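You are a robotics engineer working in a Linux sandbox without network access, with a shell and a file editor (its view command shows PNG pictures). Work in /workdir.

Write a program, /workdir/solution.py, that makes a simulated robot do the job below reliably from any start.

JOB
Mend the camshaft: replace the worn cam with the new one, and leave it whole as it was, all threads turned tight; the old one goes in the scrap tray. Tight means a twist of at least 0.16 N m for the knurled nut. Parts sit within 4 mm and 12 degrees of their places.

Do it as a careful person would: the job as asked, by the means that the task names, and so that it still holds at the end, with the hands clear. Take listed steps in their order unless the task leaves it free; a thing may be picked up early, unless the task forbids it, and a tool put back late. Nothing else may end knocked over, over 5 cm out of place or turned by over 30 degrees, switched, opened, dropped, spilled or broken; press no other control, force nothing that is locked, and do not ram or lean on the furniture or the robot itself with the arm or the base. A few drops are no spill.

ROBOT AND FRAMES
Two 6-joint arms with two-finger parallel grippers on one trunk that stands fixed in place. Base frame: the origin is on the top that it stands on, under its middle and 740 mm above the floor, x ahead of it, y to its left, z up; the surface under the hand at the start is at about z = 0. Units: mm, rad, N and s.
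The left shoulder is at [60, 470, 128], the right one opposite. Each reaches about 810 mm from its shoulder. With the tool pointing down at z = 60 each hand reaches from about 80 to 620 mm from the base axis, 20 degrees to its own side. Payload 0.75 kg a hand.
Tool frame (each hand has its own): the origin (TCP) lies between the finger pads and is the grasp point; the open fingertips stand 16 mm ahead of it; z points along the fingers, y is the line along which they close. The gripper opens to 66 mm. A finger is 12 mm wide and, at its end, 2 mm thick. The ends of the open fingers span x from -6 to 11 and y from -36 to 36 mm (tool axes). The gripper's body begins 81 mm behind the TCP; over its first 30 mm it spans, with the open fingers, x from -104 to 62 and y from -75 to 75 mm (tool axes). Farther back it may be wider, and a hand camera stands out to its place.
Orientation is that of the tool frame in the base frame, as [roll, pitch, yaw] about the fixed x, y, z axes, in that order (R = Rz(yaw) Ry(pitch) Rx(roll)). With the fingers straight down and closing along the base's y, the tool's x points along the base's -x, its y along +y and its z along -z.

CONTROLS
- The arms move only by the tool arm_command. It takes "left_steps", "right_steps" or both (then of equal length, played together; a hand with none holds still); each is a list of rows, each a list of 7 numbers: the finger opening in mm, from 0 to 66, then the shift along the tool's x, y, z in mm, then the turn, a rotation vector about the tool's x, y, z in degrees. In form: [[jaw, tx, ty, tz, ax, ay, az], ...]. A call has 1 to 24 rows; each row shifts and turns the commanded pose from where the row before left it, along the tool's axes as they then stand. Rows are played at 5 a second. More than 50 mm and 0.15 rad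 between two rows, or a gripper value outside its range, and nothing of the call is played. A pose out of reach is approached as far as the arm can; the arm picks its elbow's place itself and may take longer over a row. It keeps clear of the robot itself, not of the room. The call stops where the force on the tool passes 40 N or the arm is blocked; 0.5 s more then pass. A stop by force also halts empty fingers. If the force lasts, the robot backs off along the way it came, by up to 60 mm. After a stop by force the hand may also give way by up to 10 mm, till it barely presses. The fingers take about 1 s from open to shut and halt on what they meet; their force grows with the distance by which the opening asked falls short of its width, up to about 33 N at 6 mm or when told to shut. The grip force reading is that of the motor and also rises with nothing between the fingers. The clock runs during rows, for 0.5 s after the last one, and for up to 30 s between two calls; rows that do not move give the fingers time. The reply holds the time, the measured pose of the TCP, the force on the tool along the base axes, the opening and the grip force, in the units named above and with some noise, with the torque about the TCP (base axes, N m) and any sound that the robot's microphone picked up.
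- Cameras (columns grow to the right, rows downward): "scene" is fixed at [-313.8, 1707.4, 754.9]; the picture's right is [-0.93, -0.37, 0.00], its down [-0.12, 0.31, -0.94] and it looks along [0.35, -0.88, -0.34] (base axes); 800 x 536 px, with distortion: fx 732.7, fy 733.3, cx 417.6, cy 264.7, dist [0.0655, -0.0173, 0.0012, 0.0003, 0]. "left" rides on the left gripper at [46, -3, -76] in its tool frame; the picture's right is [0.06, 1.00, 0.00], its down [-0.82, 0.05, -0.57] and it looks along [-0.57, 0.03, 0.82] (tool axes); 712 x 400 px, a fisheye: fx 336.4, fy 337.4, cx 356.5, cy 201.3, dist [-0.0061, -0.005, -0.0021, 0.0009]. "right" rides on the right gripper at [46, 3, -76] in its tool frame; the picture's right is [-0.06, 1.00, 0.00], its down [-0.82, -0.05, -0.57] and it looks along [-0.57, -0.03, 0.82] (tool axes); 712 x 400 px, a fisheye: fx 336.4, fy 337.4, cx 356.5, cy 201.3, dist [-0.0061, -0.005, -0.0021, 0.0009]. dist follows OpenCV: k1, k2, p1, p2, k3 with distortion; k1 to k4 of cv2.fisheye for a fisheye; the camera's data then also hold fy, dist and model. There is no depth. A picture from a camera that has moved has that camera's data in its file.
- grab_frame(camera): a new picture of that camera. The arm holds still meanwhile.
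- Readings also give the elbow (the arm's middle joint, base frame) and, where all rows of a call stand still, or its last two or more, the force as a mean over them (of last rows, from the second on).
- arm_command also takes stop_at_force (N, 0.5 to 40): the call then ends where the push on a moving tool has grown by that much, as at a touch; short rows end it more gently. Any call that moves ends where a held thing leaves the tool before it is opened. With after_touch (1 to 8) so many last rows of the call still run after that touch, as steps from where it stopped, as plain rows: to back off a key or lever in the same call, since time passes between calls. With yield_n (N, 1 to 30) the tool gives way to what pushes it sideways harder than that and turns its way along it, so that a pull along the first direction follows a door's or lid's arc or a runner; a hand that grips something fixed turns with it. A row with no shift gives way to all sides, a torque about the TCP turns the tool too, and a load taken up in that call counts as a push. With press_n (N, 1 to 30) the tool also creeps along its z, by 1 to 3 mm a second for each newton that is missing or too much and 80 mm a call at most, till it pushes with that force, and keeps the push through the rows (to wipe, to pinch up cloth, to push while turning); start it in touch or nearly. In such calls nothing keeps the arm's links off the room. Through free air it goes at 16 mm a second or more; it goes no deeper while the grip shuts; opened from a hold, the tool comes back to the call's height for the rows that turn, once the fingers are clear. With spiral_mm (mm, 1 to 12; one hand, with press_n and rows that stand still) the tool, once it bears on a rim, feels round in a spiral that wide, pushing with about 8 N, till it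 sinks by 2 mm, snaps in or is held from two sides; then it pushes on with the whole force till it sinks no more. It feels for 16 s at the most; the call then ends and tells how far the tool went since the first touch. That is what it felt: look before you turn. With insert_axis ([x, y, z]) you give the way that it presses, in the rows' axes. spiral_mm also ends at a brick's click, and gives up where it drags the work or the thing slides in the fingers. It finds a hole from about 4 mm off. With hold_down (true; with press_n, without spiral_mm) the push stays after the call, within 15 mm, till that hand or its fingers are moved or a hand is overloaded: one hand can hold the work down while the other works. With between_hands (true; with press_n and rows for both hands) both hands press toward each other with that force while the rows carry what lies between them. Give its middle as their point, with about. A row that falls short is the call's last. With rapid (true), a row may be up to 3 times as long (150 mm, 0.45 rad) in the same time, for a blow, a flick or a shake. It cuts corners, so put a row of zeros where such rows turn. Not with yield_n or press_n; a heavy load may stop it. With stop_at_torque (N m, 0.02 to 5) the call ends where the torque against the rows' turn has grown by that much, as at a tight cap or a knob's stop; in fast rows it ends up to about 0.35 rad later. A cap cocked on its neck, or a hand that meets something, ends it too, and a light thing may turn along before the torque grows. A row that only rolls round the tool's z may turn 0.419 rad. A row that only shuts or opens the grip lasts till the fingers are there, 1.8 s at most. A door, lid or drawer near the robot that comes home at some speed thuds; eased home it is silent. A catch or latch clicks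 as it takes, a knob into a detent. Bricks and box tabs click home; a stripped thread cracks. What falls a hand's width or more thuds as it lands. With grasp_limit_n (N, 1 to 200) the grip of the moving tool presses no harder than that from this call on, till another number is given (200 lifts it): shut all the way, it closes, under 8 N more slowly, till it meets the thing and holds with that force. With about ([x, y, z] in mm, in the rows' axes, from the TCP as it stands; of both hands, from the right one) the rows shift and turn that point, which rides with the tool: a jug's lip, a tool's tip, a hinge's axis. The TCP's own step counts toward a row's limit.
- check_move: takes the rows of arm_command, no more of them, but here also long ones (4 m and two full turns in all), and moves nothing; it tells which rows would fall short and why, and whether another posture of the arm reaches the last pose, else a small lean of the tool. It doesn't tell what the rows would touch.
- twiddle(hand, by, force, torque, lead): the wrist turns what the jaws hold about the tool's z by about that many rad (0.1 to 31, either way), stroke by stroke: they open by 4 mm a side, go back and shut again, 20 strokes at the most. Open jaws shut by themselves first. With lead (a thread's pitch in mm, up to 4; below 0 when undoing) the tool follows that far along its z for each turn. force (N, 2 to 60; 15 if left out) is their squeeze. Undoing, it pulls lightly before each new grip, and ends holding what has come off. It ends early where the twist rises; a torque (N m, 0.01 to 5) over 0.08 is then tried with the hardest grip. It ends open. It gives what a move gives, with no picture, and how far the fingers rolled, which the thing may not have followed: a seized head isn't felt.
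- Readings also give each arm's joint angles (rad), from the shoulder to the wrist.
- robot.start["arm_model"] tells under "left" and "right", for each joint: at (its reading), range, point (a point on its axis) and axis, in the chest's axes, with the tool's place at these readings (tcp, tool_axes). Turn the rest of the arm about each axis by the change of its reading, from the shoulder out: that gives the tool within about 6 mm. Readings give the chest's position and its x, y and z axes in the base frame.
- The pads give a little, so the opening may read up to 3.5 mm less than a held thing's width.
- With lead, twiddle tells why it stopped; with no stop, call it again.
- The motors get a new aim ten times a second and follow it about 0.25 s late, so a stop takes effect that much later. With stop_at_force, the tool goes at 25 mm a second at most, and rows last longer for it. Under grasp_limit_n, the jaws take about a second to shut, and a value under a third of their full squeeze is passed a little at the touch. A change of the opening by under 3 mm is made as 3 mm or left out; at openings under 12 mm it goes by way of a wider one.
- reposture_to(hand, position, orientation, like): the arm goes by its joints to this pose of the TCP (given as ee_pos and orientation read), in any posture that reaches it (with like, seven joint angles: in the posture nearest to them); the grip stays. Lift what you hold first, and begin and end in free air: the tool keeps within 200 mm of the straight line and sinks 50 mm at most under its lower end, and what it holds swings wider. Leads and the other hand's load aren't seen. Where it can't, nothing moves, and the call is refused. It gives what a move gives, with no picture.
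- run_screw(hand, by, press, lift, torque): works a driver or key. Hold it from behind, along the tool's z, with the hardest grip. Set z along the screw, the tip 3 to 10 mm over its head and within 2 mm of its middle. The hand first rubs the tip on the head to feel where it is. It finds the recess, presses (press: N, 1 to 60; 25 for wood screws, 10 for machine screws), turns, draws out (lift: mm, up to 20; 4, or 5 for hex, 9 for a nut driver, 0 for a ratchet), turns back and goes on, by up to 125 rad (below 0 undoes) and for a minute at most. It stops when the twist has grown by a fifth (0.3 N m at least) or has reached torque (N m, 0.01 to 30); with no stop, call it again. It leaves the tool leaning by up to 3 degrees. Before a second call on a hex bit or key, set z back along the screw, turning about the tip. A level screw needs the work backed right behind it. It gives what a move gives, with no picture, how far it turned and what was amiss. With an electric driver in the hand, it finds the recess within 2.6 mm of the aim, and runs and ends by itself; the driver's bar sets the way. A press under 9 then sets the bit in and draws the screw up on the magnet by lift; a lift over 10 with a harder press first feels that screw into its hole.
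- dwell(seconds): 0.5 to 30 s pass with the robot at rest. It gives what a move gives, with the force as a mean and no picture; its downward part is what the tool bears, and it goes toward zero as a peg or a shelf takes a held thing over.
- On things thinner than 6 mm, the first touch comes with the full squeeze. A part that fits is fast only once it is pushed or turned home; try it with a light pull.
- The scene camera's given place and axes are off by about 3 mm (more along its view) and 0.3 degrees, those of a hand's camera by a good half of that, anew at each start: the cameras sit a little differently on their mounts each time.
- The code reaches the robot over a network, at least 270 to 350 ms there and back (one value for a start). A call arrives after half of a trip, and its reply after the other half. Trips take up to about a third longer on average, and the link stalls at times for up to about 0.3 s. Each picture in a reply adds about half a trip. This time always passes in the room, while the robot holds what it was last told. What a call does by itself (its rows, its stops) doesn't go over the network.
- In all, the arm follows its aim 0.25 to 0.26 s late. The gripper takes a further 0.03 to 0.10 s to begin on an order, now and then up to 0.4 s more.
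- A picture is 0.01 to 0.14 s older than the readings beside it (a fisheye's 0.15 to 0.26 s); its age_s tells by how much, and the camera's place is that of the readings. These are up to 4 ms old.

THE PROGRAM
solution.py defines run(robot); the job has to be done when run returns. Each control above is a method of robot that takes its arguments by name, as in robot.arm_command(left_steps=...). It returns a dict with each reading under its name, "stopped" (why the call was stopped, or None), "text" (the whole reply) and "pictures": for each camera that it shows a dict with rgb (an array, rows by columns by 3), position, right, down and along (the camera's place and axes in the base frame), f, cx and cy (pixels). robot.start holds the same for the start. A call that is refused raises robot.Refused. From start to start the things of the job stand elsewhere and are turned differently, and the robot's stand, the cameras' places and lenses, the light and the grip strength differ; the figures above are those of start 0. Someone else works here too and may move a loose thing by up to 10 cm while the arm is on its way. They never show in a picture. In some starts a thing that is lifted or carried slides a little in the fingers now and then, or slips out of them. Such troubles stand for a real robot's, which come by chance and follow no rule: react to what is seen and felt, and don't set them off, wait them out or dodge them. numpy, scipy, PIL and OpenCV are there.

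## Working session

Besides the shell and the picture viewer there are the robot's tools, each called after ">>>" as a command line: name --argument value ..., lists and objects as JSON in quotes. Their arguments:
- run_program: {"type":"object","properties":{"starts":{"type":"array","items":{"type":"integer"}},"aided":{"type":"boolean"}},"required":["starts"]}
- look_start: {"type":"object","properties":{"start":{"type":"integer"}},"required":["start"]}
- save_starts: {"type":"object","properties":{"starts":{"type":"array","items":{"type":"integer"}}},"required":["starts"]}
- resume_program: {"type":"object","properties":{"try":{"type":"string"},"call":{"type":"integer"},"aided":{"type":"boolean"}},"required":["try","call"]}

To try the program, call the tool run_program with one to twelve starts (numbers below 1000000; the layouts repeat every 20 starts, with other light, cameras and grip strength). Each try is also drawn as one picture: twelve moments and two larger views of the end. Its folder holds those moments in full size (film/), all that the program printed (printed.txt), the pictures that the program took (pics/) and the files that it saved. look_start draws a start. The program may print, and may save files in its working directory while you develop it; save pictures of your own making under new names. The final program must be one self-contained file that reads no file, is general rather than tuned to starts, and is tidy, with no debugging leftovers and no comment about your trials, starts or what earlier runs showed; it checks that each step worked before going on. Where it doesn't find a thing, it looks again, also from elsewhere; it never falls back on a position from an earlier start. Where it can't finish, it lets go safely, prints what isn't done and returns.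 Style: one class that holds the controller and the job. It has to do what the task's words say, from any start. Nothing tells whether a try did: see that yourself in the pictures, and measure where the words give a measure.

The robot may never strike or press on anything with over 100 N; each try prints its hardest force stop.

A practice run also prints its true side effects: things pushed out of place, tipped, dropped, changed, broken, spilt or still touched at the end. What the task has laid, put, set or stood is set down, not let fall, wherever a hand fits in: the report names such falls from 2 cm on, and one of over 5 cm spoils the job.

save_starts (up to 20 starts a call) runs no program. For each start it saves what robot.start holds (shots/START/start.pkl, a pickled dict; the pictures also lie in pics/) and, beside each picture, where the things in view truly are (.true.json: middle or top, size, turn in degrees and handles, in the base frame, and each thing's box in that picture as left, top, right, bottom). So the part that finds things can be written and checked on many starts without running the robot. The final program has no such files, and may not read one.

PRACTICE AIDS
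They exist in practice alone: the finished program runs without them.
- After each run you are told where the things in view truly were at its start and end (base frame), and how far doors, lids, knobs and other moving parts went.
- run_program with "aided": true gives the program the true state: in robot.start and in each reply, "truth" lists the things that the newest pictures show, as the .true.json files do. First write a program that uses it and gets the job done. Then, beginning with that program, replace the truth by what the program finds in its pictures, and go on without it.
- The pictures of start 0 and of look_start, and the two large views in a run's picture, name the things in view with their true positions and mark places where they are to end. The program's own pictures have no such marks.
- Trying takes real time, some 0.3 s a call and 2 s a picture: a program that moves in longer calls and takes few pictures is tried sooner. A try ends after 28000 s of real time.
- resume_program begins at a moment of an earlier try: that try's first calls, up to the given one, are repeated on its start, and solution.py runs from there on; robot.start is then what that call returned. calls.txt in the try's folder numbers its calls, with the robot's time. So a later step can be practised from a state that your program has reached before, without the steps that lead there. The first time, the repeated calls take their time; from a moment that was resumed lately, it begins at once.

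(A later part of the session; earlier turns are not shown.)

```bash
cd /workdir && sed -n 860,1330p solution.py
```

```text
class Stuck(Exception):
    """The job cannot go on."""


class Dropped(Exception):
    """A part has left the fingers."""


class CamshaftRepair:
    def __init__(self, robot):
        self.robot = robot
        self.left, self.right = self.describe("left", 1), self.describe("right", -1)
        self.take_in(robot.start)
        self.housing, self.tray = make_housing(), make_tray()
        self.nut = make_nut()
        self.nut.place = upright(0, 0, NUT_SEAT)
        self.upper_parts = [make_cam("yellow cam", "golden", 143), make_spacer("upper spacer", 133),
                            make_cam("green cam", "green", 122.4), make_spacer("lower spacer", 112.2)]
        self.worn, self.new = (make_cam(name, "red", 101.4) for name in ("worn cam", "new cam"))
        self.new.place = None
        self.stand = Record(kind="stand", radius=42, boxes=STAND, place=None)
        self.things = [self.housing, self.stand, self.tray, self.nut, *self.upper_parts, self.worn, self.new]
        self.table = Record(place=np.eye(4), bare=None, room=None)
        self.busy = None

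    # ------------------------------------------------------------ moving

    def describe(self, hand, side):
        start = self.robot.start
        model = start["arm_model"][hand]
        chest = rigid(start["chest position"])
        limits = np.array(model["range"])
        real = limits[:, 1] > limits[:, 0]
        axes, points = np.array(model["axis"])[real], carry(chest, model["point"])[real]
        limits = limits[real] + [0.08, -0.08]
        limits[2, 0] = 0.4
        picture = start["pictures"][hand]
        camera = framed(picture["position"], [picture["right"], picture["down"], picture["along"]])
        return Record(
            hand=hand, side=side, real=real, limits=limits, rest=np.array(model["at"])[real], points=points,
            shoulder=points[1], axes=axes / np.linalg.norm(axes, axis=1)[:, None],
            tool=chest @ framed(model["tcp"], model["tool_axes"]), mount=invert(self.read_pose(start, hand)) @ camera,
            prior=np.zeros(len(SPREAD)), prior_covariance=np.diag(SPREAD ** 2), sightings=[],
            errors=np.zeros(len(SPREAD)), covariance=np.diag(SPREAD ** 2),
            sag=SAG.copy(), friction=FRICTION.copy(), aim=None, jaw=OPEN, load=None, grip=None)

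    @staticmethod
    def read_pose(reply, hand):
        return rigid(reply[hand + "_ee_pos"], Rotation.from_euler("xyz", reply[hand + "_orientation"]).as_rotvec())

    def take_in(self, reply):
        self.reply = reply
        for arm in (self.left, self.right):
            rough = np.array(reply[arm.hand + "_joint angles"])[arm.real]
            fine = inverse(arm, self.read_pose(reply, arm.hand), rough)
            arm.joints = rough if fine is None else fine
            arm.width = reply[arm.hand + "_width"]

    @staticmethod
    def where(arm):
        return tool_pose(arm, arm.joints)

    def pressing(self, arm):
        return np.linalg.norm(self.reply[arm.hand + "_contact_force"]) > 15

    def anchor(self, arm):
        """Make the commanded pose, from which all rows count, a known one. If that is refused, the hand first rises."""
        for _ in range(5):
            arm.aim = forward(arm, arm.joints + arm.sag * burden(arm, arm.joints))
            like = np.zeros(len(arm.real))
            like[arm.real] = arm.joints
            try:
                return self.take_in(self.robot.reposture_to(
                    hand=arm.hand, position=arm.aim[:3, 3].tolist(),
                    orientation=Rotation.from_matrix(arm.aim[:3, :3]).as_euler("xyz").tolist(), like=like.tolist()))
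            except self.robot.Refused:
                self.play(arm, [np.r_[20 * UP @ arm.aim[:3, :3], 0, 0, 0]])
        raise Stuck(f"the {arm.hand} arm is hemmed in")

    def play(self, arm, steps, **options):
        """Send steps as the rows of one call. Each row makes up for the rounding of those before it."""
        rows, wanted, aim = [], arm.aim, arm.aim
        for step in steps:
            wanted = stepped(wanted, step)
            rounded = np.round(between(aim, wanted) / GRAIN) * GRAIN
            aim = stepped(aim, rounded)
            rows.append(np.r_[arm.jaw, rounded[:3], np.degrees(rounded[3:])].round(2).tolist())
        self.take_in(self.robot.arm_command(**{arm.hand + "_steps": rows}, **options))
        arm.aim = aim

    def command(self, arm, steps, **options):
        """Play steps (shift and rotation vector in the tool's axes). Tells whether they ran to their end."""
        for first in range(0, len(steps), 24):
            self.play(arm, steps[first:first + 24], **options)
            cut_short = self.reply["stopped"] or any("out of reach" in key for key in self.reply)
            if cut_short or "press_n" in options:
                self.anchor(arm)
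            if arm.load and arm.width < 2 * arm.load.radius - 12:
                arm.load.place, arm.load = levelled(self.where(arm) @ arm.grip), None
                raise Dropped
            if cut_short:
                return False
        return True

    def follow(self, arm, path):
        """Run through joint readings, aiming beyond each by the joints' sag and friction.

        What a hand misses by in free air corrects the figures for these.
        """
        steps, start, aim = [], arm.joints, arm.aim
        joints, slip = start, np.zeros(6)
        for after in path:
            slip = np.clip(slip + (after - joints) / REVERSAL, -1, 1)
            goal = forward(arm, after + (arm.sag + arm.friction * slip) * burden(arm, after))
            for parts in range(int(max(apart(aim, goal) / [48, 0.145])) + 1, 0, -1):
                steps.append(between(aim, goal) / parts)
                aim = stepped(aim, steps[-1])
            joints = after
        done = self.command(arm, steps)
        if done and not self.pressing(arm):
            miss = np.clip(joints - arm.joints, -0.015, 0.015) * (abs(joints - start) > 0.015)
            arm.sag += 0.15 * miss
            arm.friction = np.clip(arm.friction + 0.15 * miss * slip, FRICTION / 2, FRICTION * 2)
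        return done

    def swing(self, arm, joints):
        """Go by the joints to these readings."""
        trace = [forward(arm, q) for q in np.linspace(arm.joints, joints, 7)]
        size = sum(apart(*pair) for pair in zip(trace, trace[1:]))
        return self.follow(arm, [arm.joints + part * (joints - arm.joints) for part in eased(max(size / [42, 0.135]))])

    def slide(self, arm, goal, speed=60.0):
        """Go straight to a true pose nearby; the speed is in mm/s. A hand that ends up pressing eases off."""
        here = self.where(arm)
        way = between(here, goal)
        path = [arm.joints]
        for part in eased(max(apart(here, goal) / [speed / 5, 0.1])):
            path.append(joints_for(arm, here @ rigid(way[:3] * part, way[3:] * part), path[-1] + arm.errors[ZEROS]))
            if path[-1] is None:
                raise Stuck("a place is out of the arm's reach")
        done = self.follow(arm, path[1:])
        if self.pressing(arm):
            self.relax(arm)
        return done

    def relax(self, arm):
        """Aim at where the hand is, so that it strains in no direction."""
        self.follow(arm, [arm.joints])

    def set_jaw(self, arm, opening):
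        arm.jaw = min(opening, OPEN)
        self.command(arm, [np.zeros(6)])

    def cells_at(self, points):
        return (carry(invert(self.table.place), points)[..., :2] + MAP_REACH) / CELL

    @staticmethod
    def floor_at(place):
        """The height of what a part at this place rests on."""
        return max(high[2] * (gap_to_box(place[:3, 3] * [1, 1, 0] + low[2] * UP, (low, high)) == 0)
                   for low, high in (FLANGE, BODY))

    def gaps(self, points, but=None):
        """How far points lie from everything on the table but a part and what that rests on."""
        floor = self.floor_at(but.place) if but else 0
        room = sample(self.table.room, self.cells_at(points)[..., ::-1])
        gaps = [np.hypot(room, np.maximum(points[..., 2] - TALL, 0))]
        for thing in self.things:
            if thing.place is not None and thing is not but and not (on_shaft(thing) and thing is not self.housing):
                local = carry(invert(thing.place), points)
                # The flange is so low that a finger which comes down on it can still grip.
                gaps += [np.maximum(gap_to_box(local, box), 2 * (box is FLANGE))
                         for box in thing.boxes if thing is not self.housing or box[1][2] > floor]
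        return np.min(gaps, axis=0)

    def clearance(self, poses, width=OPEN, but=None):
        """For each pose of a hand, its least gap."""
        poses = np.reshape(poses, (-1, 4, 4))
        return self.gaps(hand_points(width) @ poses[:, :3, :3].transpose(0, 2, 1) + poses[:, None, :3, 3], but).min(1)

    def route(self, arm, goal):
        """Joint readings along a swing to above the goal, as low and as direct as will clear everything."""
        here, best = self.where(arm), (-np.inf, None)
        for detour, height in itertools.product(DETOURS, (0, 70, 120, 170, 215, 250, 300, 330)):
            first, last = (reaching(arm, raised(pose, max(height - pose[2, 3], 0))) for pose in (here, goal))
            if height <= here[2, 3] + 5:
                first = arm.joints
            if first is None or last is None:
                continue
            vias = [drawn_in(arm, first + ([way] * 5 + [turn]) * (last - first), share) for way, turn, share in detour]
            stops = [first, *vias, last]
            if any(stop is None for stop in stops):
                continue
            postures = np.vstack([np.linspace(*leg, 25) for leg in zip(stops, stops[1:])])
            path = np.array([tool_pose(arm, joints) for joints in postures])
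            gaps = np.minimum(self.clearance(path), path[:, 2, 3] - TIP - 15)
            score = gaps.min() - 0.2 * np.maximum(MARGIN - gaps, 0).sum()
            if score > best[0] + 3:
                best = score, stops
            if score > MARGIN:
                break
        if best[1] is None:
            raise Stuck("a place is out of the arm's reach")
        return best[1]

    def travel(self, arm, goal):
        """Take a hand to a pose in free air, with the other hand out of its way."""
        if self.busy not in (None, arm):
            self.retire(self.busy)
        self.busy, bottom = arm, reaching(arm, goal)
        if bottom is None:
            raise Stuck("a place is out of the arm's reach")
        for _ in range(3):
            start, *stops = self.route(arm, goal)
            if ((start is arm.joints or self.slide(arm, tool_pose(arm, start), 150))
                    and all(self.swing(arm, stop) for stop in stops)
                    and (np.allclose(stops[-1], bottom) or self.slide(arm, tool_pose(arm, bottom), 150))):
                return
        raise Stuck(f"something is in the way of the {arm.hand} arm")

    @staticmethod
    def station(arm, place, yaw):
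        """The true pose of a hand at one of its lookouts or at rest."""
        return base_pose(arm) @ pointing_down(np.multiply(place, (1, arm.side, 1)), yaw * arm.side)

    def retire(self, arm):
        self.travel(arm, self.station(arm, REST, -0.5))
        self.busy = None

    # ------------------------------------------------------------ seeing

    def look(self, arm):
        picture = self.robot.grab_frame(camera=arm.hand)["pictures"][arm.hand]
        tool = invert(mount_pose(arm, arm.errors))
        view = make_view(picture, tool, arm.width)
        given = framed(picture["position"], [picture["right"], picture["down"], picture["along"]])
        joints = inverse(arm, given @ invert(arm.mount), arm.joints)
        view.arm, view.joints = arm, arm.joints if joints is None else joints
        if arm.load:
            if arm.grip[2, 2] < -0.97:
                self.sight_load(view)
            cover(view, carry(tool @ arm.grip, [arm.load.rim, arm.load.rim + arm.load.height * UP]), 5)
        return view

    @staticmethod
    def world_in(view):
        return invert(camera_pose(view.arm, view.joints))

    @staticmethod
    def sight_fingers(view):
        """Learn from the open fingers how the camera sits on the hand."""
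        fit = fit_edges(unmasked(view), finger_outline, *expect(view.arm), reaches=(14, 8, 4, 2))
        if fit.share > 0.7:
            calibrate(view.arm, fit)

    def sight_housing(self, view):
        """Learn from the housing where the hand truly is. Tells whether it was seen; past a load, a little will do."""
        fit = fit_thing(view, self.housing, *expect(view.arm, view.joints))
        seen = fit.sure or view.arm.load is not None and fit.share > 0.5 and fit.good > 30
        if seen:
            calibrate(view.arm, fit, view.joints)
        return seen

    def discover_housing(self, views, yaw):
        """Search views for the housing, with nothing known but perhaps its yaw. Tells whether two views agree on it."""
        arm, finds = views[0].arm, []
        before = arm.sightings, arm.errors.copy(), arm.covariance
        for view in views:
            for _, guess in guesses(view, self.world_in(view) @ base_pose(arm), self.housing, upright(280, 0), 280, 3):
                for turn in heading(guess) + np.array([0, 0.7, -0.7]) if yaw is None else [yaw]:
                    assume_housing(arm, *guess[:2, 3], turn)
                    fit = fit_thing(view, self.housing, *expect(arm, view.joints))
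                    finds.append((fit.good * fit.sure, view, arm.errors[HOUSING].copy()))
        _, clearest, assumed = max(finds, key=lambda find: find[0])
        assume_housing(arm, *assumed)
        if sum(self.sight_housing(view) for view in sorted(views, key=lambda view: view is not clearest)) > 1:
            return True
        arm.sightings, arm.errors, arm.covariance = before
        return False

    def sight_load(self, view):
        """Learn how the held part sits in the fingers."""
        arm = view.arm
        mount = mount_pose(arm, arm.errors)
        square = OVERTURNED @ levelled(OVERTURNED @ arm.grip)
        spread = spread_about(square, [3, 1.5, 2.5, 0.01, 0.04, 0.1])
        starts = [np.r_[square[0, :3] * shift, 0, 0, 0] for shift in (0, -3, 3, -6, 6)]
        fit = fit_thing(unmasked(view), arm.load, invert(mount) @ square, spread, starts)
        if fit.share > 0.45:
            arm.grip = mount @ fit.pose

    def taken(self, place, thing):
        """Whether another thing of the same kind is known to be at this place."""
        return any(other is not thing and other.kind == thing.kind and other.place is not None
                   and np.linalg.norm((place - other.place)[:3, 3]) < 15 for other in self.things)

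    def sight(self, views, thing, near, extent):
        """Search views for a loose thing within so far of a place, and note where it is. Tells whether it was seen."""
        fits = []
        for view in views:
            world = self.world_in(view)
            likely = [guess for score, guess in guesses(view, world, thing, levelled(near), extent) if score > 0.35]
            if thing is self.tray:
                likely += [guess @ upright(0, 0, 0, np.pi / 2) for guess in likely]
            for guess in likely + [levelled(near)]:
                fit = fit_thing(view, thing, world @ guess, np.diag([4, 4, 3, 0.01, 0.01, 0.15]) ** 2, [np.zeros(6)])
                fit.place = levelled(invert(world) @ fit.pose)
                if fit.sure and abs(fit.place[2, 3] - near[2, 3]) < 12 and not self.taken(fit.place, thing):
                    fits.append(fit)
        if fits:
            thing.place = max(fits, key=lambda fit: fit.good * fit.share).place
        return bool(fits)

    def sight_anywhere(self, views, thing):
        return self.sight(views, thing, base_pose(self.left) @ upright(220, 0), 420)

    def make_out(self, views, part, spots):
        """Note at which of these spots a part lies, and in which way. Tells whether it was seen."""
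        worlds = [self.world_in(view) for view in views]
        lies = part.lies if part.tumbled else part.lies[:1]
        fits = [fit_lie(views, worlds, part, lie, spot) for spot in spots for lie in lies]
        fits = [fit for fit in fits if fit.sure and not self.taken(fit.place, part)
                and self.gaps(middle(part, fit.place)[None], part)[0] > 0]
        if fits:
            best = max(fits, key=lambda fit: fit.score)
            part.place, part.lie = best.place, best.lie
        return bool(fits)

    def sight_tumbled(self, view, part, near, extent):
        """Search a view for a part that may lie in any way, on the table or on top of the housing."""
        world, spots = self.world_in(view), []
        for middle, reach in ((near, extent), (upright(10, 0, DIAL_HEIGHT), 75)):
            spots += [guess[:3, 3] for score, guess in guesses(view, world, part, middle, reach, 3)
                      if score > 0.15 and abs(self.floor_at(guess) - middle[2, 3]) < 10]
        return self.make_out([view], part, spots)

    def can_look_from(self, arm, pose):
        return reaching(arm, pose, 0.3) is not None and self.clearance(pose)[0] > 10

    def close_viewpoints(self, arm, spot):
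        """For each side from which a spot can be seen, the closest pose to look from."""
        for turn in (0, 1.2, -1.2, 2.2, -2.2, 0.6, -0.6):
            for back, height in ((45, 100), (45, 170), (100, 130), (45, 235), (100, 235)):
                pose = self.viewpoint(spot, bearing(arm, spot[:3, 3]) + turn, back, spot[2, 3] + height)
                in_view = unhidden((pose @ arm.mount)[:3, 3], carry(spot, ring(10, 10, 6)), self.housing.boxes)
                if in_view.all() and self.can_look_from(arm, pose):
                    yield pose
                    break

    def examine(self, arm, part):
        """Look at a part closely from two sides. Tells whether it is there."""
        spot, views = upright(*middle(part, part.place)[:2], self.floor_at(part.place)), []
        for pose in itertools.islice(self.close_viewpoints(arm, spot), 2):
            self.travel(arm, pose)
            views.append(self.look(arm))
        seen = bool(views) and self.make_out(views, part, [spot[:3, 3]])
        part.tumbled &= not (seen and face_up(part.place))
        return seen

    @staticmethod
    def viewpoint(place, yaw, back, height, aside=0.0):
        """A pose from which the hand's camera looks down on a place."""
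        return pointing_down((*place[:2, 3], height), yaw) @ rigid((back, aside, 0))

    def survey(self, arm, yaw=None):
        """Find the housing with this hand and look at it from several sides. Gives the views that were taken."""
        views = []
        for lookout in LOOKOUTS:
            self.swing(arm, reaching(arm, self.station(arm, lookout, -np.pi / 2)))
            if not views:
                self.sight_fingers(self.look(arm))
            views.append(self.look(arm))
            if len(views) > 2 and self.discover_housing(views, yaw):
                break
        else:
            raise Stuck("the camshaft unit was not found")
        for turn, back in ((0, 40), (1.5, 40), (-1.5, 40)) if arm is self.left else ((0.5, 150), (-0.5, 150)):
            joints = reaching(arm, self.viewpoint(np.eye(4), bearing(arm, np.zeros(3)) + turn, back, 290))
            if joints is not None and self.swing(arm, joints):
                views.append(self.look(arm))
                self.sight_housing(views[-1])
        return views

    def map_table(self, views):
        """Note how far each spot lies from all but bare table, and from large things ahead, which may be tall."""
        line = np.arange(-MAP_REACH, MAP_REACH + 1, CELL)
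        cells = np.stack([*np.meshgrid(line, line, indexing="ij"), np.zeros((len(line),) * 2)], -1)
        bare = np.zeros(cells.shape[:2], bool)
        for view in views:
            world = self.world_in(view)
            steep = np.linalg.norm(cells - invert(world)[:3, 3], axis=2) < 2.2 * invert(world)[2, 3]
            bare |= steep & (sample(view.shades["table"] * view.clear, project(view, carry(world, cells))) > 0.6)
        bare = ndimage.binary_closing(ndimage.binary_opening(bare))
        self.stand.place = base_pose(self.left)
        unknown = ~bare & (carry(invert(self.stand.place), cells)[..., 0] > 0)
        known = [(self.housing, FLANGE), (self.tray, TRAY), (self.new, self.new.boxes[0])]
        for thing, box in known + [(self.stand, box) for box in STAND]:
            if thing.place is not None:
                unknown &= gap_to_box(carry(invert(thing.place), cells), box) > 15
        large = ndimage.distance_transform_edt(unknown) >= 7
        self.table.bare = ndimage.distance_transform_edt(bare) * CELL
        self.table.room = np.maximum(ndimage.distance_transform_edt(~large) - 7, 0).astype(np.float32) * CELL

    def shift_frame(self, old_errors):
        """The frame has moved with the housing: give all that has stayed behind its place in the new frame."""
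        shift = levelled(self.where(self.left) @ invert(tool_pose(self.left, self.left.joints, old_errors)))
        for thing in (*self.things, self.table):
            if thing is self.table or thing.place is not None and not on_shaft(thing):
                thing.place = shift @ thing.place
        x, y, yaw = self.right.errors[HOUSING]
        housing = upright(x, y, 0, yaw) @ invert(shift)
        assume_housing(self.right, *housing[:2, 3], heading(housing))

    def get_bearings(self):
        views = []
        for arm in (self.right, self.left):
            self.anchor(arm)
            self.swing(arm, reaching(arm, self.station(arm, REST, -0.5)))
        views += self.survey(self.right)
        self.swing(self.right, reaching(self.right, self.station(self.right, REST, -0.5)))
        views += self.survey(self.left, self.right.errors[HOUSING][2])
        self.busy = self.left
        missing = [thing for thing in (self.tray, self.new) if not self.sight_anywhere(views, thing)]
        self.map_table(views)
        for thing in missing:
            self.search(thing)
            self.map_table(views)

    # ------------------------------------------------------------ loose parts

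    def nearer_first(self, place):
        return sorted((self.left, self.right), key=lambda arm: np.linalg.norm(outward(arm, place[:3, 3])))

    def search(self, thing):
        """Look for a loose thing round its last place, then all over the table. Gives the view in which it was seen."""
        arms, looks, last = [self.right, self.left], [], thing.place
        areas = [(base_pose(self.left) @ upright(220, 0), 420)]
        if last is not None:
            arms, last = self.nearer_first(last), upright(*last[:2, 3], 0, heading(last))
            areas = [(last, 140)] + areas * (thing is not self.tray)
            # What a hand holds fills the middle of its picture.
            sides = [(10, 170), (10, -170)] if arms[0].load else [(70, 0)]
            looks = [(arms[0], self.viewpoint(last, bearing(arms[0], last[:3, 3]) + turn, back, 230, aside))
                     for turn in (0, 1, -1, 2, -2) for back, aside in sides]
        looks += [(arm, self.station(arm, spot, yaw)) for yaw in (-1.2, -2.6) for arm in arms for spot in LOOKOUTS]
        for arm, pose in looks:
            if self.can_look_from(arm, pose):
                self.travel(arm, pose)
                view = self.look(arm)
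                for area in areas:
                    if thing is self.tray or not thing.tumbled:
                        if self.sight([view], thing, *area):
                            return view
                    elif self.sight_tumbled(view, thing, *area) and any(self.examine(hand, thing) for hand in arms):
                        return view
        raise Stuck(f"the {thing.name} cannot be found")

    def find_again(self, arm, part):
        """Find out where a part has got to and how it lies now."""
        part.tumbled, arm.jaw = True, OPEN
        if not self.examine(arm, part):
            self.search(part)

    def best_grip(self, arm, part, grips, least_gap):
        """The first of the grips unless another leaves the hand clearly more room where the part lies; or None."""
        poses = part.place @ grips
        gaps = np.min([self.clearance(raised(poses, height), opening_for(part), part) for height in (0, 70)], axis=0)
        cost = wrist_turn(arm, poses) + 10 * poses[:, 2, 2] - np.minimum(gaps, 25)
        cost[:1] -= 4
        for index in np.argsort(cost):
```

```bash
cd /workdir && sed -n 1330,1790p solution.py
```

```text
        for index in np.argsort(cost):
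            if gaps[index] > least_gap and can_work_at(arm, poses[index]):
                return grips[index]
        return None

    def choose_spot(self, arm, taker=None, grip=None):
        """A free place for the held part; if a taker is named, one where that hand can get it by this grip."""
        part, uses = arm.load, [(arm, invert(arm.grip))] + ([(taker, grip)] if taker else [])
        free = np.argwhere(self.table.bare[::3, ::3, None] > 45) * 3 * CELL - [MAP_REACH, MAP_REACH, 0]
        spots = carry(self.table.place, free)[:, :2]
        for hand, _ in uses:
            spots = spots[abs(np.linalg.norm(outward(hand, spots), axis=1) - 390) < 185]
        for thing in self.things:
            if thing.place is not None:
                spots = spots[np.linalg.norm(spots - thing.place[:2, 3], axis=1) > thing.radius + 60]
        remote = np.linalg.norm(spots + 0.4 * outward(self.left, np.zeros(3)), axis=1)
        nearest, yaws = np.argsort(remote)[:300], np.radians(np.arange(0, 360, 30))
        places = np.array([upright(*spot, 0, yaw) @ part.lie for spot in spots[nearest] for yaw in yaws])
        if len(places):
            gaps = np.min([self.clearance(places @ grip) for _, grip in uses], axis=0)
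            cost = 0.05 * remote[nearest].repeat(len(yaws))
            cost += sum(wrist_turn(hand, places @ grip) for hand, grip in uses)
            for index in np.argsort(cost - np.minimum(gaps, 30)):
                if gaps[index] > 8 and all(can_work_at(hand, places[index] @ grip) for hand, grip in uses):
                    return places[index]
        raise Stuck(f"there is no free place for the {part.name}")

    def shut_on(self, arm, width):
        """Shut the fingers. Tells whether what they find is this wide."""
        self.set_jaw(arm, 0)
        return abs(arm.width + 1.6 - width) < 3

    def grasp(self, arm, part, grip):
        self.relax(arm)
        if not self.shut_on(arm, span(part, grip)):
            if arm.width > 4:
                self.set_jaw(arm, arm.width + 14)
            return False
        any_turn_will_do = grip[2, 2] < -0.99 and face_up(part.place) and not part.lobed
        arm.load, arm.grip, part.place = part, invert(part.grips[0] if any_turn_will_do else grip), None
        return True

    def release(self, arm):
        self.relax(arm)
        part, arm.load = arm.load, None
        part.place = settled(part.lie, self.where(arm) @ arm.grip)
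        self.set_jaw(arm, arm.width + 14)

    def move_load(self, arm, place, height, speed=60.0):
        """Take the held part straight to a height over a place. Gives by how much it has stayed above that."""
        self.slide(arm, raised(place, height - place[2, 3]) @ invert(arm.grip), speed)
        return (self.where(arm) @ arm.grip)[2, 3] - height

    def pick(self, arm, part, grip):
        """Pick a part up if it still lies as it was seen last. Tells whether the hand has it."""
        arm.jaw, planned = OPEN, part.place @ grip
        above = raised(planned, 80) @ rigid((20, 0, 0))
        plain = planned[2, 2] < -0.99 and not part.tumbled and self.can_look_from(arm, above)
        if plain:
            self.travel(arm, above)
        if not (self.sight([self.look(arm)], part, part.place, 30) if plain else self.examine(arm, part)):
            self.find_again(arm, part)
            return False
        goal = part.place @ grip
        if (apart(planned, goal) > [10, 0.2]).any():
            return False
        if not plain:
            self.travel(arm, raised(goal, 70))
        arm.jaw = opening_for(part)
        self.slide(arm, raised(goal, part.height + 8), 120)
        self.slide(arm, goal, 50)
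        held = self.where(arm)[2, 3] < goal[2, 3] + 5 and self.grasp(arm, part, grip)
        self.slide(arm, raised(goal, 40))
        if not held:
            self.find_again(arm, part)
        return held

    def lay(self, arm, place):
        """Lower the held part onto a place and let go. If it meets something on the way, it is lifted again."""
        fingertips = carry(place @ invert(arm.grip), FINGER[0])[:, 2].min()
        lowest = place[2, 3] + max(underside(arm.load, place) - fingertips, 0)
        self.move_load(arm, place, lowest + 12, 120)
        rests = self.move_load(arm, place, lowest - 1, 40) < 7
        if rests:
            self.release(arm)
        self.slide(arm, raised(self.where(arm), 45), 100)
        return rests

    def set_down(self, arm, taker=None, grip=None):
        """Put the held part on a free spot of the table."""
        for _ in range(5):
            place = self.choose_spot(arm, taker, grip)
            self.travel(arm, raised(place, 100) @ invert(arm.grip))
            view, spot = self.look(arm), place @ invert(arm.load.lie)
            pixels = project(view, carry(self.world_in(view) @ spot, np.vstack([ring(r, 0) for r in (8, 20, 32, 40)])))
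            covered = sample(((view.shades["table"] < 0.3) * view.clear).astype(np.float32), pixels).mean()
            if covered < 0.1 and self.lay(arm, place):
                return
            row, column = self.cells_at(spot[:3, 3]).astype(int)
            self.table.bare[max(row - 10, 0):row + 11, max(column - 10, 0):column + 11] = 0
        raise Stuck(f"the {arm.load.name} could not be set down")

    def choose_grip(self, arm, part, grips):
        """The hand and grip by which to pick a part up next, and whether that is more than a way to shift it."""
        hands = self.nearer_first(part.place)
        if face_up(part.place):
            options = [(arm, grips, True)]
        else:
            options = [(hand, tipping_grips(part, part.place), True) for hand in hands]
        options += [(hand, grips_on(part, part.place, tilts), False)
                    for tilts in (TILTS[:1], TILTS[1:]) for hand in hands]
        for least_gap, (hand, choice, wanted) in itertools.product((5, 1.5), options):
            grip = self.best_grip(hand, part, choice, least_gap)
            if grip is not None:
                return hand, grip, wanted
        raise Stuck(f"neither hand can get at the {part.name}")

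    def fetch(self, arm, part, grips):
        """Get a loose part into a hand by one of these grips. If it lies badly, it is shifted or tipped over first."""
        for _ in range(16):
            hand, grip, wanted = self.choose_grip(arm, part, grips)
            if not self.pick(hand, part, grip):
                continue
            if face_up(part.lie):
                if wanted:
                    return
                self.set_down(hand, arm, grips[0])
            elif wanted:
                part.lie = tipped(part, part.lie, grip)
                self.set_down(hand)
                self.find_again(hand, part)
            else:
                self.set_down(hand, hand, tipping_grips(part, part.lie)[0])
        raise Stuck(f"the {part.name} could not be picked up")

    def put_in_tray(self, arm):
        for _ in range(4):
            self.search(self.tray)
            places = np.array([upright(*self.tray.place[:2, 3], TRAY_FLOOR, yaw)
                               for yaw in np.radians(np.arange(0, 360, 10))])
            poses = places @ invert(arm.grip)
            order = np.argsort(wrist_turn(arm, poses) - self.clearance(poses, 2 * arm.load.radius + 12))
            index = next((index for index in order if can_work_at(arm, poses[index])), None)
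            if index is None:
                raise Stuck("the scrap tray is out of reach")
            self.travel(arm, raised(poses[index], 70))
            if self.lay(arm, places[index]):
                return
        raise Stuck("the worn cam could not be put in the scrap tray")

    # ------------------------------------------------------------ the shaft

    def find_housing_again(self):
        """Search the table for the housing. A held part is in the camera's way: it is set down, to be fetched anew."""
        arm, held, old_errors = self.left, self.left.load, self.left.errors.copy()
        if held:
            self.set_down(arm)
        arm.jaw = OPEN
        self.travel(arm, self.station(arm, LOOKOUTS[0], -np.pi / 2))
        loosen(arm, 1)
        self.survey(arm)
        self.shift_frame(old_errors)
        if held:
            raise Dropped

    def face_shaft(self, pose):
        """Take the left hand to a pose over the shaft and make sure of the housing's place. Gives the view."""
        arm = self.left
        for _ in range(2):
            for shift, leeway in GLANCES:
                if not any(shift) or self.can_look_from(arm, pose @ rigid(shift)):
                    self.travel(arm, pose @ rigid(shift))
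                    view, old_errors = self.look(arm), arm.errors.copy()
                    loosen(arm, leeway)
                    if self.sight_housing(view):
                        self.shift_frame(old_errors)
                        return view
            self.find_housing_again()
        raise Stuck("the camshaft unit cannot be made out")

    def reach_down_shaft(self, part):
        """Bring the open fingers round the topmost part. Gives the grip."""
        arm, place = self.left, upright(0, 0, part.place[2, 3], heading(part.place))
        grip = shaft_grips(part, place)[0]
        arm.jaw, above = OPEN, raised(place @ grip, ABOVE_STUD - place[2, 3])
        self.face_shaft(raised(above, 10) @ rigid((25, 0, 0)))
        self.slide(arm, above)
        # Round a spacer the fingers open so little that they cannot get beside the cam under it.
        arm.jaw = min(2 * part.radius + (20 if part.lobed else 10), OPEN)
        self.slide(arm, raised(place @ grip, 14), 100)
        self.slide(arm, place @ grip, 40)
        return grip

    def leave_shaft(self):
        here = self.where(self.left)
        self.slide(self.left, raised(here, ABOVE_STUD + TIP - here[2, 3]), 100)

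    def sight_on_shaft(self, part):
        """Look for a part on its seat or caught on the shaft's shoulder, and note how it sits. Tells if it was seen."""
        self.left.jaw, seated = OPEN, upright(0, 0, part.seat[2, 3], heading(part.place))
        for yaw in (0, 0.6, -0.6):
            view = self.face_shaft(self.viewpoint(np.eye(4), yaw, 25, ABOVE_STUD + 20))
            if part.lobed:
                cover(view, carry(self.world_in(view), [ring(8, seated[2, 3] + part.height), ring(6, STUD_TOP)]), 1)
            for near in (seated, raised(seated, HEX_TOP - seated[2, 3])):
                if self.sight([view], part, near, 0) and on_shaft(part):
                    return True
        part.place = seated
        return False

    def feel_on_shaft(self, part):
        there = self.grasp(self.left, part, self.reach_down_shaft(part))
        if there:
            self.release(self.left)
        self.leave_shaft()
        return there

    def note_angle(self, cam):
        """Note in which of the six ways the topmost cam sits on the shaft: that is how it belongs."""
        if not self.sight_on_shaft(cam):
            raise Stuck(f"the {cam.name} is not seen on the shaft")
        cam.seat = cam.place = upright(0, 0, cam.seat[2, 3], np.pi / 3 * round(heading(cam.place) / (np.pi / 3)))
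        cam.noted = True

    def take_off(self, part):
        arm = self.left
        if part is self.nut:
            return self.undo_nut()
        if part.lobed and not part.noted:
            self.note_angle(part)
        for _ in range(4):
            place = part.place
            if self.grasp(arm, part, self.reach_down_shaft(part)):
                if self.move_load(arm, upright(0, 0, 0, heading(place)), ABOVE_STUD, 50) > -10:
                    return
                self.release(arm)
            self.leave_shaft()
        raise Stuck(f"the {part.name} does not come off the shaft")

    def thread_on(self, place, rim):
        """Lower the held part past a rim, feeling for the hole if it meets that rim. Tells whether it got past."""
        def past():
            return (self.where(self.left) @ self.left.grip)[2, 3] < rim - 6

        if not past():
            self.move_load(self.left, place, rim - 10, 25)
        if not past():
            self.command(self.left, [np.zeros(6)] * 3, press_n=6, spiral_mm=5)
        return past()

    def put_on(self, part):
        """Put the held part on the shaft: a cam or spacer on its seat, the nut on the start of its thread."""
        arm, seat = self.left, part.seat[2, 3]
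        for twist in (0, 0, 0.06, -0.06, 0.12, -0.12):
            place = part.seat @ upright(0, 0, 0, twist)
            self.face_shaft(raised(place, ABOVE_STUD - 5 - seat) @ invert(arm.grip))
            self.move_load(arm, place, STUD_TOP + 4)
            seated = self.thread_on(place, STUD_TOP)
            if part is not self.nut:
                seated = seated and self.thread_on(place, HEX_TOP) and self.move_load(arm, place, seat - 1, 40) < 5
            if seated:
                self.release(arm)
                return self.leave_shaft()
            self.move_load(arm, place, ABOVE_STUD, 50)
        raise Stuck(f"the {part.name} does not go onto the shaft")

    # ------------------------------------------------------------ the nut

    def roll(self, reading, pace=0.41, sink=0.0, **options):
        """Turn the left hand, so much a row, till the wrist has this reading: if shut, about the middle of its pads."""
        angle, pivot = reading - self.left.joints[5], 0 if self.left.jaw else PAD_MIDDLE
        rows = max(int(np.ceil(abs(angle) / pace)), 1)
        turned = rigid((pivot, 0, sink / rows), (0, 0, -angle / rows)) @ rigid((-pivot, 0, 0))
        return self.command(self.left, [between(np.eye(4), turned)] * rows, **options)

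    def regrip_nut(self, reading):
        """Let go of the nut, wind the wrist to this reading and grip the nut again."""
        arm, nut = self.left, self.nut
        for _ in range(3):
            self.set_jaw(arm, 2 * nut.radius + 14)
            self.roll(reading)
            here = self.where(arm)
            goal = upright(0, 0, nut.place[2, 3], heading(here) + np.pi) @ nut.grips[0]
            miss = between(here, goal)
            if np.hypot(*miss[:2]) > 1 or abs(miss[2]) > 1.5:
                self.slide(arm, goal, 20)
                self.relax(arm)
            if self.shut_on(arm, 2 * nut.radius):
                return
        raise Dropped

    def wind_nut(self, reading, **options):
        """Turn the gripped nut, and keep count of its height. Tells whether it turned freely all the way."""
        before = self.left.joints[5]
        free = self.roll(reading, **options)
        height = self.nut.place[2, 3] + PITCH * (self.left.joints[5] - before) / (2 * np.pi)
        self.nut.place = upright(0, 0, np.clip(height, NUT_SEAT, NUT_START))
        return free

    def holds_free_nut(self, before):
        """Whether the gripped nut has come up with the hand since an earlier pose, and so is off its thread."""
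        arm, nut = self.left, self.nut
        if self.where(arm)[2, 3] > before[2, 3] + 4.5:
            arm.load, arm.grip, nut.place = nut, invert(nut.grips[0]), None
        return arm.load is nut

    def undo_nut(self):
        arm, nut = self.left, self.nut
        self.reach_down_shaft(nut)
        for _ in range(14):
            self.regrip_nut(-STROKE / 2)
            self.wind_nut(STROKE / 2)
            if nut.place[2, 3] >= NUT_START:
                here = self.where(arm)
                self.slide(arm, raised(here, 10), 30)
                if self.holds_free_nut(here):
                    self.slide(arm, raised(here, ABOVE_STUD - NUT_START))
                    return
                self.slide(arm, here, 30)
        raise Stuck("the nut does not come off")

    def pull_tight(self):
        """Turn the snug nut on in small steps. Tells whether the twist became enough."""
        arm = self.left
        for _ in range(10):
            if arm.joints[5] < -STROKE / 2:
                break
            self.roll(arm.joints[5] - 0.05)
            if self.reply["left_torque"][2] >= TIGHT:
                return True
        return False

    def do_up_nut(self):
        """Run the nut down till it proves tight under two grips in a row. Tells whether it got all the way down."""
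        arm, nut, proofs = self.left, self.nut, 0
        for stroke in range(16):
            self.regrip_nut(STROKE / 2)
            if not stroke:
                # A light push makes the nut take to its thread.
                self.command(arm, [np.r_[7 * UP, 0, 0, 0]])
            before, pace = self.where(arm), 0.14 if nut.place[2, 3] < NUT_SEAT + 2.6 else 0.41
            snug = proofs or not self.wind_nut(-STROKE / 2, pace=pace, sink=1.5, stop_at_torque=SNUG)
            if self.holds_free_nut(before):
                return False
            proofs = proofs + 1 if snug and self.pull_tight() else 0
            if proofs == 2:
                self.set_jaw(arm, OPEN)
                return nut.place[2, 3] < NUT_SEAT + 1.6
        raise Stuck("the nut does not become tight")

    # ------------------------------------------------------------ the steps

    def locate(self, part):
        """Find a part that has left the fingers: on the shaft, or anywhere else."""
        left_at = part.place
        if np.hypot(*left_at[:2, 3]) > 30 or not (self.sight_on_shaft(part) or self.feel_on_shaft(part)):
            part.place, part.tumbled = left_at, True
            self.search(part)

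    def park(self, part):
        if on_shaft(part):
            self.take_off(part)
            self.set_down(self.left)

    def in_tray(self, part):
        return gap_to_box(carry(invert(self.tray.place), part.place[:3, 3] + UP), TRAY) == 0

    def scrap(self, part):
        if on_shaft(part):
            self.take_off(part)
            self.set_down(self.left, self.right, part.grips[0])
        for _ in range(4):
            if self.in_tray(part):
                return
            self.fetch(self.right, part, part.grips)
            self.put_in_tray(self.right)
            view = self.search(self.tray)
            if max(score for score, _ in guesses(view, self.world_in(view), part, self.tray.place, 45)) < 0.35:
                self.locate(part)
        raise Stuck(f"the {part.name} does not stay in the scrap tray")

    def renew(self, cam):
        cam.seat, cam.noted = self.worn.seat, True
        self.mount(cam)

    def mount(self, part):
        for _ in range(4):
            if on_shaft(part):
                miss = between(part.seat, part.place)
                if abs(miss[2]) < 7 and (abs(miss[5]) < 0.4 or not part.lobed):
                    part.place = part.seat
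                    return
                self.park(part)
            if self.left.load is not part:
                self.fetch(self.left, part, shaft_grips(part, part.seat))
            self.put_on(part)
            self.locate(part)
        raise Stuck(f"the {part.name} does not stay on its seat")

    def fasten(self, nut):
        for _ in range(3):
            self.mount(nut)
            self.reach_down_shaft(nut)
            tight = self.do_up_nut()
            self.leave_shaft()
            if tight:
                return
            self.park(nut)
        raise Stuck("the nut does not run down its thread")

    def persist(self, step, part):
        """Do a step with a part; whenever the part slips out of the fingers, find it and take the step up again."""
        for slips in range(6):
            with suppress(Dropped):
                if slips:
                    self.set_jaw(self.busy, OPEN)
                    self.locate(part)
                return step(part)
        raise Stuck(f"the {part.name} keeps slipping out of the fingers")

    def let_go(self):
        """Leave whatever is held in a safe place, and take the hands away."""
        arm = self.busy
        if arm is None:
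            return
        over_shaft = np.hypot(*self.where(arm)[:2, 3]) < 15 and self.where(arm)[2, 3] < STUD_TOP + TIP + 5
        if arm.load and not over_shaft:
            with suppress(Dropped):
                self.set_down(arm)
        arm.load = None
        self.set_jaw(arm, OPEN)
        if over_shaft:
            self.leave_shaft()
        self.retire(arm)

    def run(self):
        removals = [(self.park, part, "take off the") for part in (self.nut, *self.upper_parts)]
        mountings = [(self.mount, part, "put back the") for part in self.upper_parts[::-1]]
        to_do = [*removals, (self.scrap, self.worn, "scrap the"), (self.renew, self.new, "fit the"),
                 *mountings, (self.fasten, self.nut, "tighten the")]
        try:
            self.get_bearings()
            while to_do:
                self.persist(*to_do[0][:2])
                to_do.pop(0)
        except Exception as trouble:  # Whatever it is, the hands still have to let go safely.
            not_done = ", ".join(f"{words} {part.name}" for _, part, words in to_do)
            print(f"Stopped: {trouble}. Not done: {not_done}.")
        try:
            self.let_go()
        except (Stuck, self.robot.Refused) as trouble:
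            print(f"The hands could not be taken away: {trouble}.")


def run(robot):
    CamshaftRepair(robot).run()
```

```bash
cd /workdir && ls runs/054_start9520 runs/046_start10000 | head -40; cat exp_head.py; cat t31.py; cat nut2.py | head -60
```

```text
runs/046_start10000:
calls.txt
film
film.png
pics
printed.txt
solution.py

runs/054_start9520:
calls.txt
film
film.png
log.pkl
out.txt
pics
printed.txt
solution.py
states.pkl
for f in ('core','harness'): exec(open('/workdir/%s.py'%f).read())
def nut(j): return [(t['centre'][2],t['yaw']) for t in j.reply.get('truth',[]) if 'nut' in t['name']]
def down(j,push=0,sink=1.5):
    arm,n=j.left,j.nut
    for stroke in range(11):
        j.regrip_nut(STROKE/2)
        if not stroke and push: j.command(arm,[np.r_[push*UP,0,0,0]])
        free=j.wind_nut(-STROKE/2,pace=0.14 if n.place[2,3]<NUT_SEAT+2.6 else 0.41,sink=sink,stop_at_torque=SNUG)
        print(nut(j),end=' ')
        if not free: break
    print('tight',j.pull_tight(),nut(j))
import pickle,glob,numpy as np,sys
for d in sorted(sum([glob.glob('runs/%s_*/log.pkl'%a) for a in sys.argv[1:]],[])):
    L=pickle.load(open(d,'rb')); out=[]; tot=0; last=None; first=None
    idx=[i for i,(n,k,r) in enumerate(L) if k.get('stop_at_torque')]
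    if not idx: continue
    for i in range(idx[0]-1,len(L)):
        nm,k,r=L[i]; t=[t for t in r.get('truth',[]) if 'nut' in t['name'] and 'centre' in t]
        if not t: continue
        y=t[0]['yaw']; z=t[0]['centre'][2]
        if last is None: last=y; first=(z,y); continue
        st=k.get('left_steps'); big=st and st[0][0]==0 and abs(st[0][6])>5
        tot+=(last-y)%360 if big and (last-y)%360<345 else (last-y+180)%360-180; last=y
        if big and not (len(st)==24): out.append('%d:%d'%(tot,z))
    print(d.split('/')[1],first,' '.join(out),'END',int(tot),z,y)
import sys,numpy as np
from harness import load
def T(r,n): return next((t for t in r.get('truth',[]) if n in t['name']),None)
for run in sys.argv[1:]:
    L=load(run)
    I=[i for i,(n,k,r) in enumerate(L) if 'stop_at_torque' in k]
    if not I: continue
    tot=0; zs=[]
    for i in range(I[0],I[-1]+5):
        n,k,r=L[i]
        if n=='arm_command' and k['left_steps'][0][0]==0:
            tot+=L[i-1][2]['left_joint angles'][-1]-r['left_joint angles'][-1]
            if 'stop_at_torque' in k: zs.append('%.2f:%d/%d(%.2f)'%(tot/2/np.pi,T(r,'nut')['centre'][2],T(r,'yellow')['yaw'],r['left_torque'][2]))
    a=T(L[I[0]-1][2],'nut'); 
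    put=max(i for i in range(I[0]) if L[i][1].get('left_steps',[[0]])[0][0]==46)
    print(run,'yaw0',a['yaw'],'end',T(L[I[-1]+4][2],'nut')['yaw'],'turns %.2f'%(tot/2/np.pi),'put F',L[put-1][2]['left_contact_force'],'grip F',L[I[0]-1][2]['left_contact_force'],L[I[0]][2]['left_contact_force'],'\n   ',' '.join(zs))
print(T(L[0][2],'nut'),T(L[0][2],'yellow'))
```

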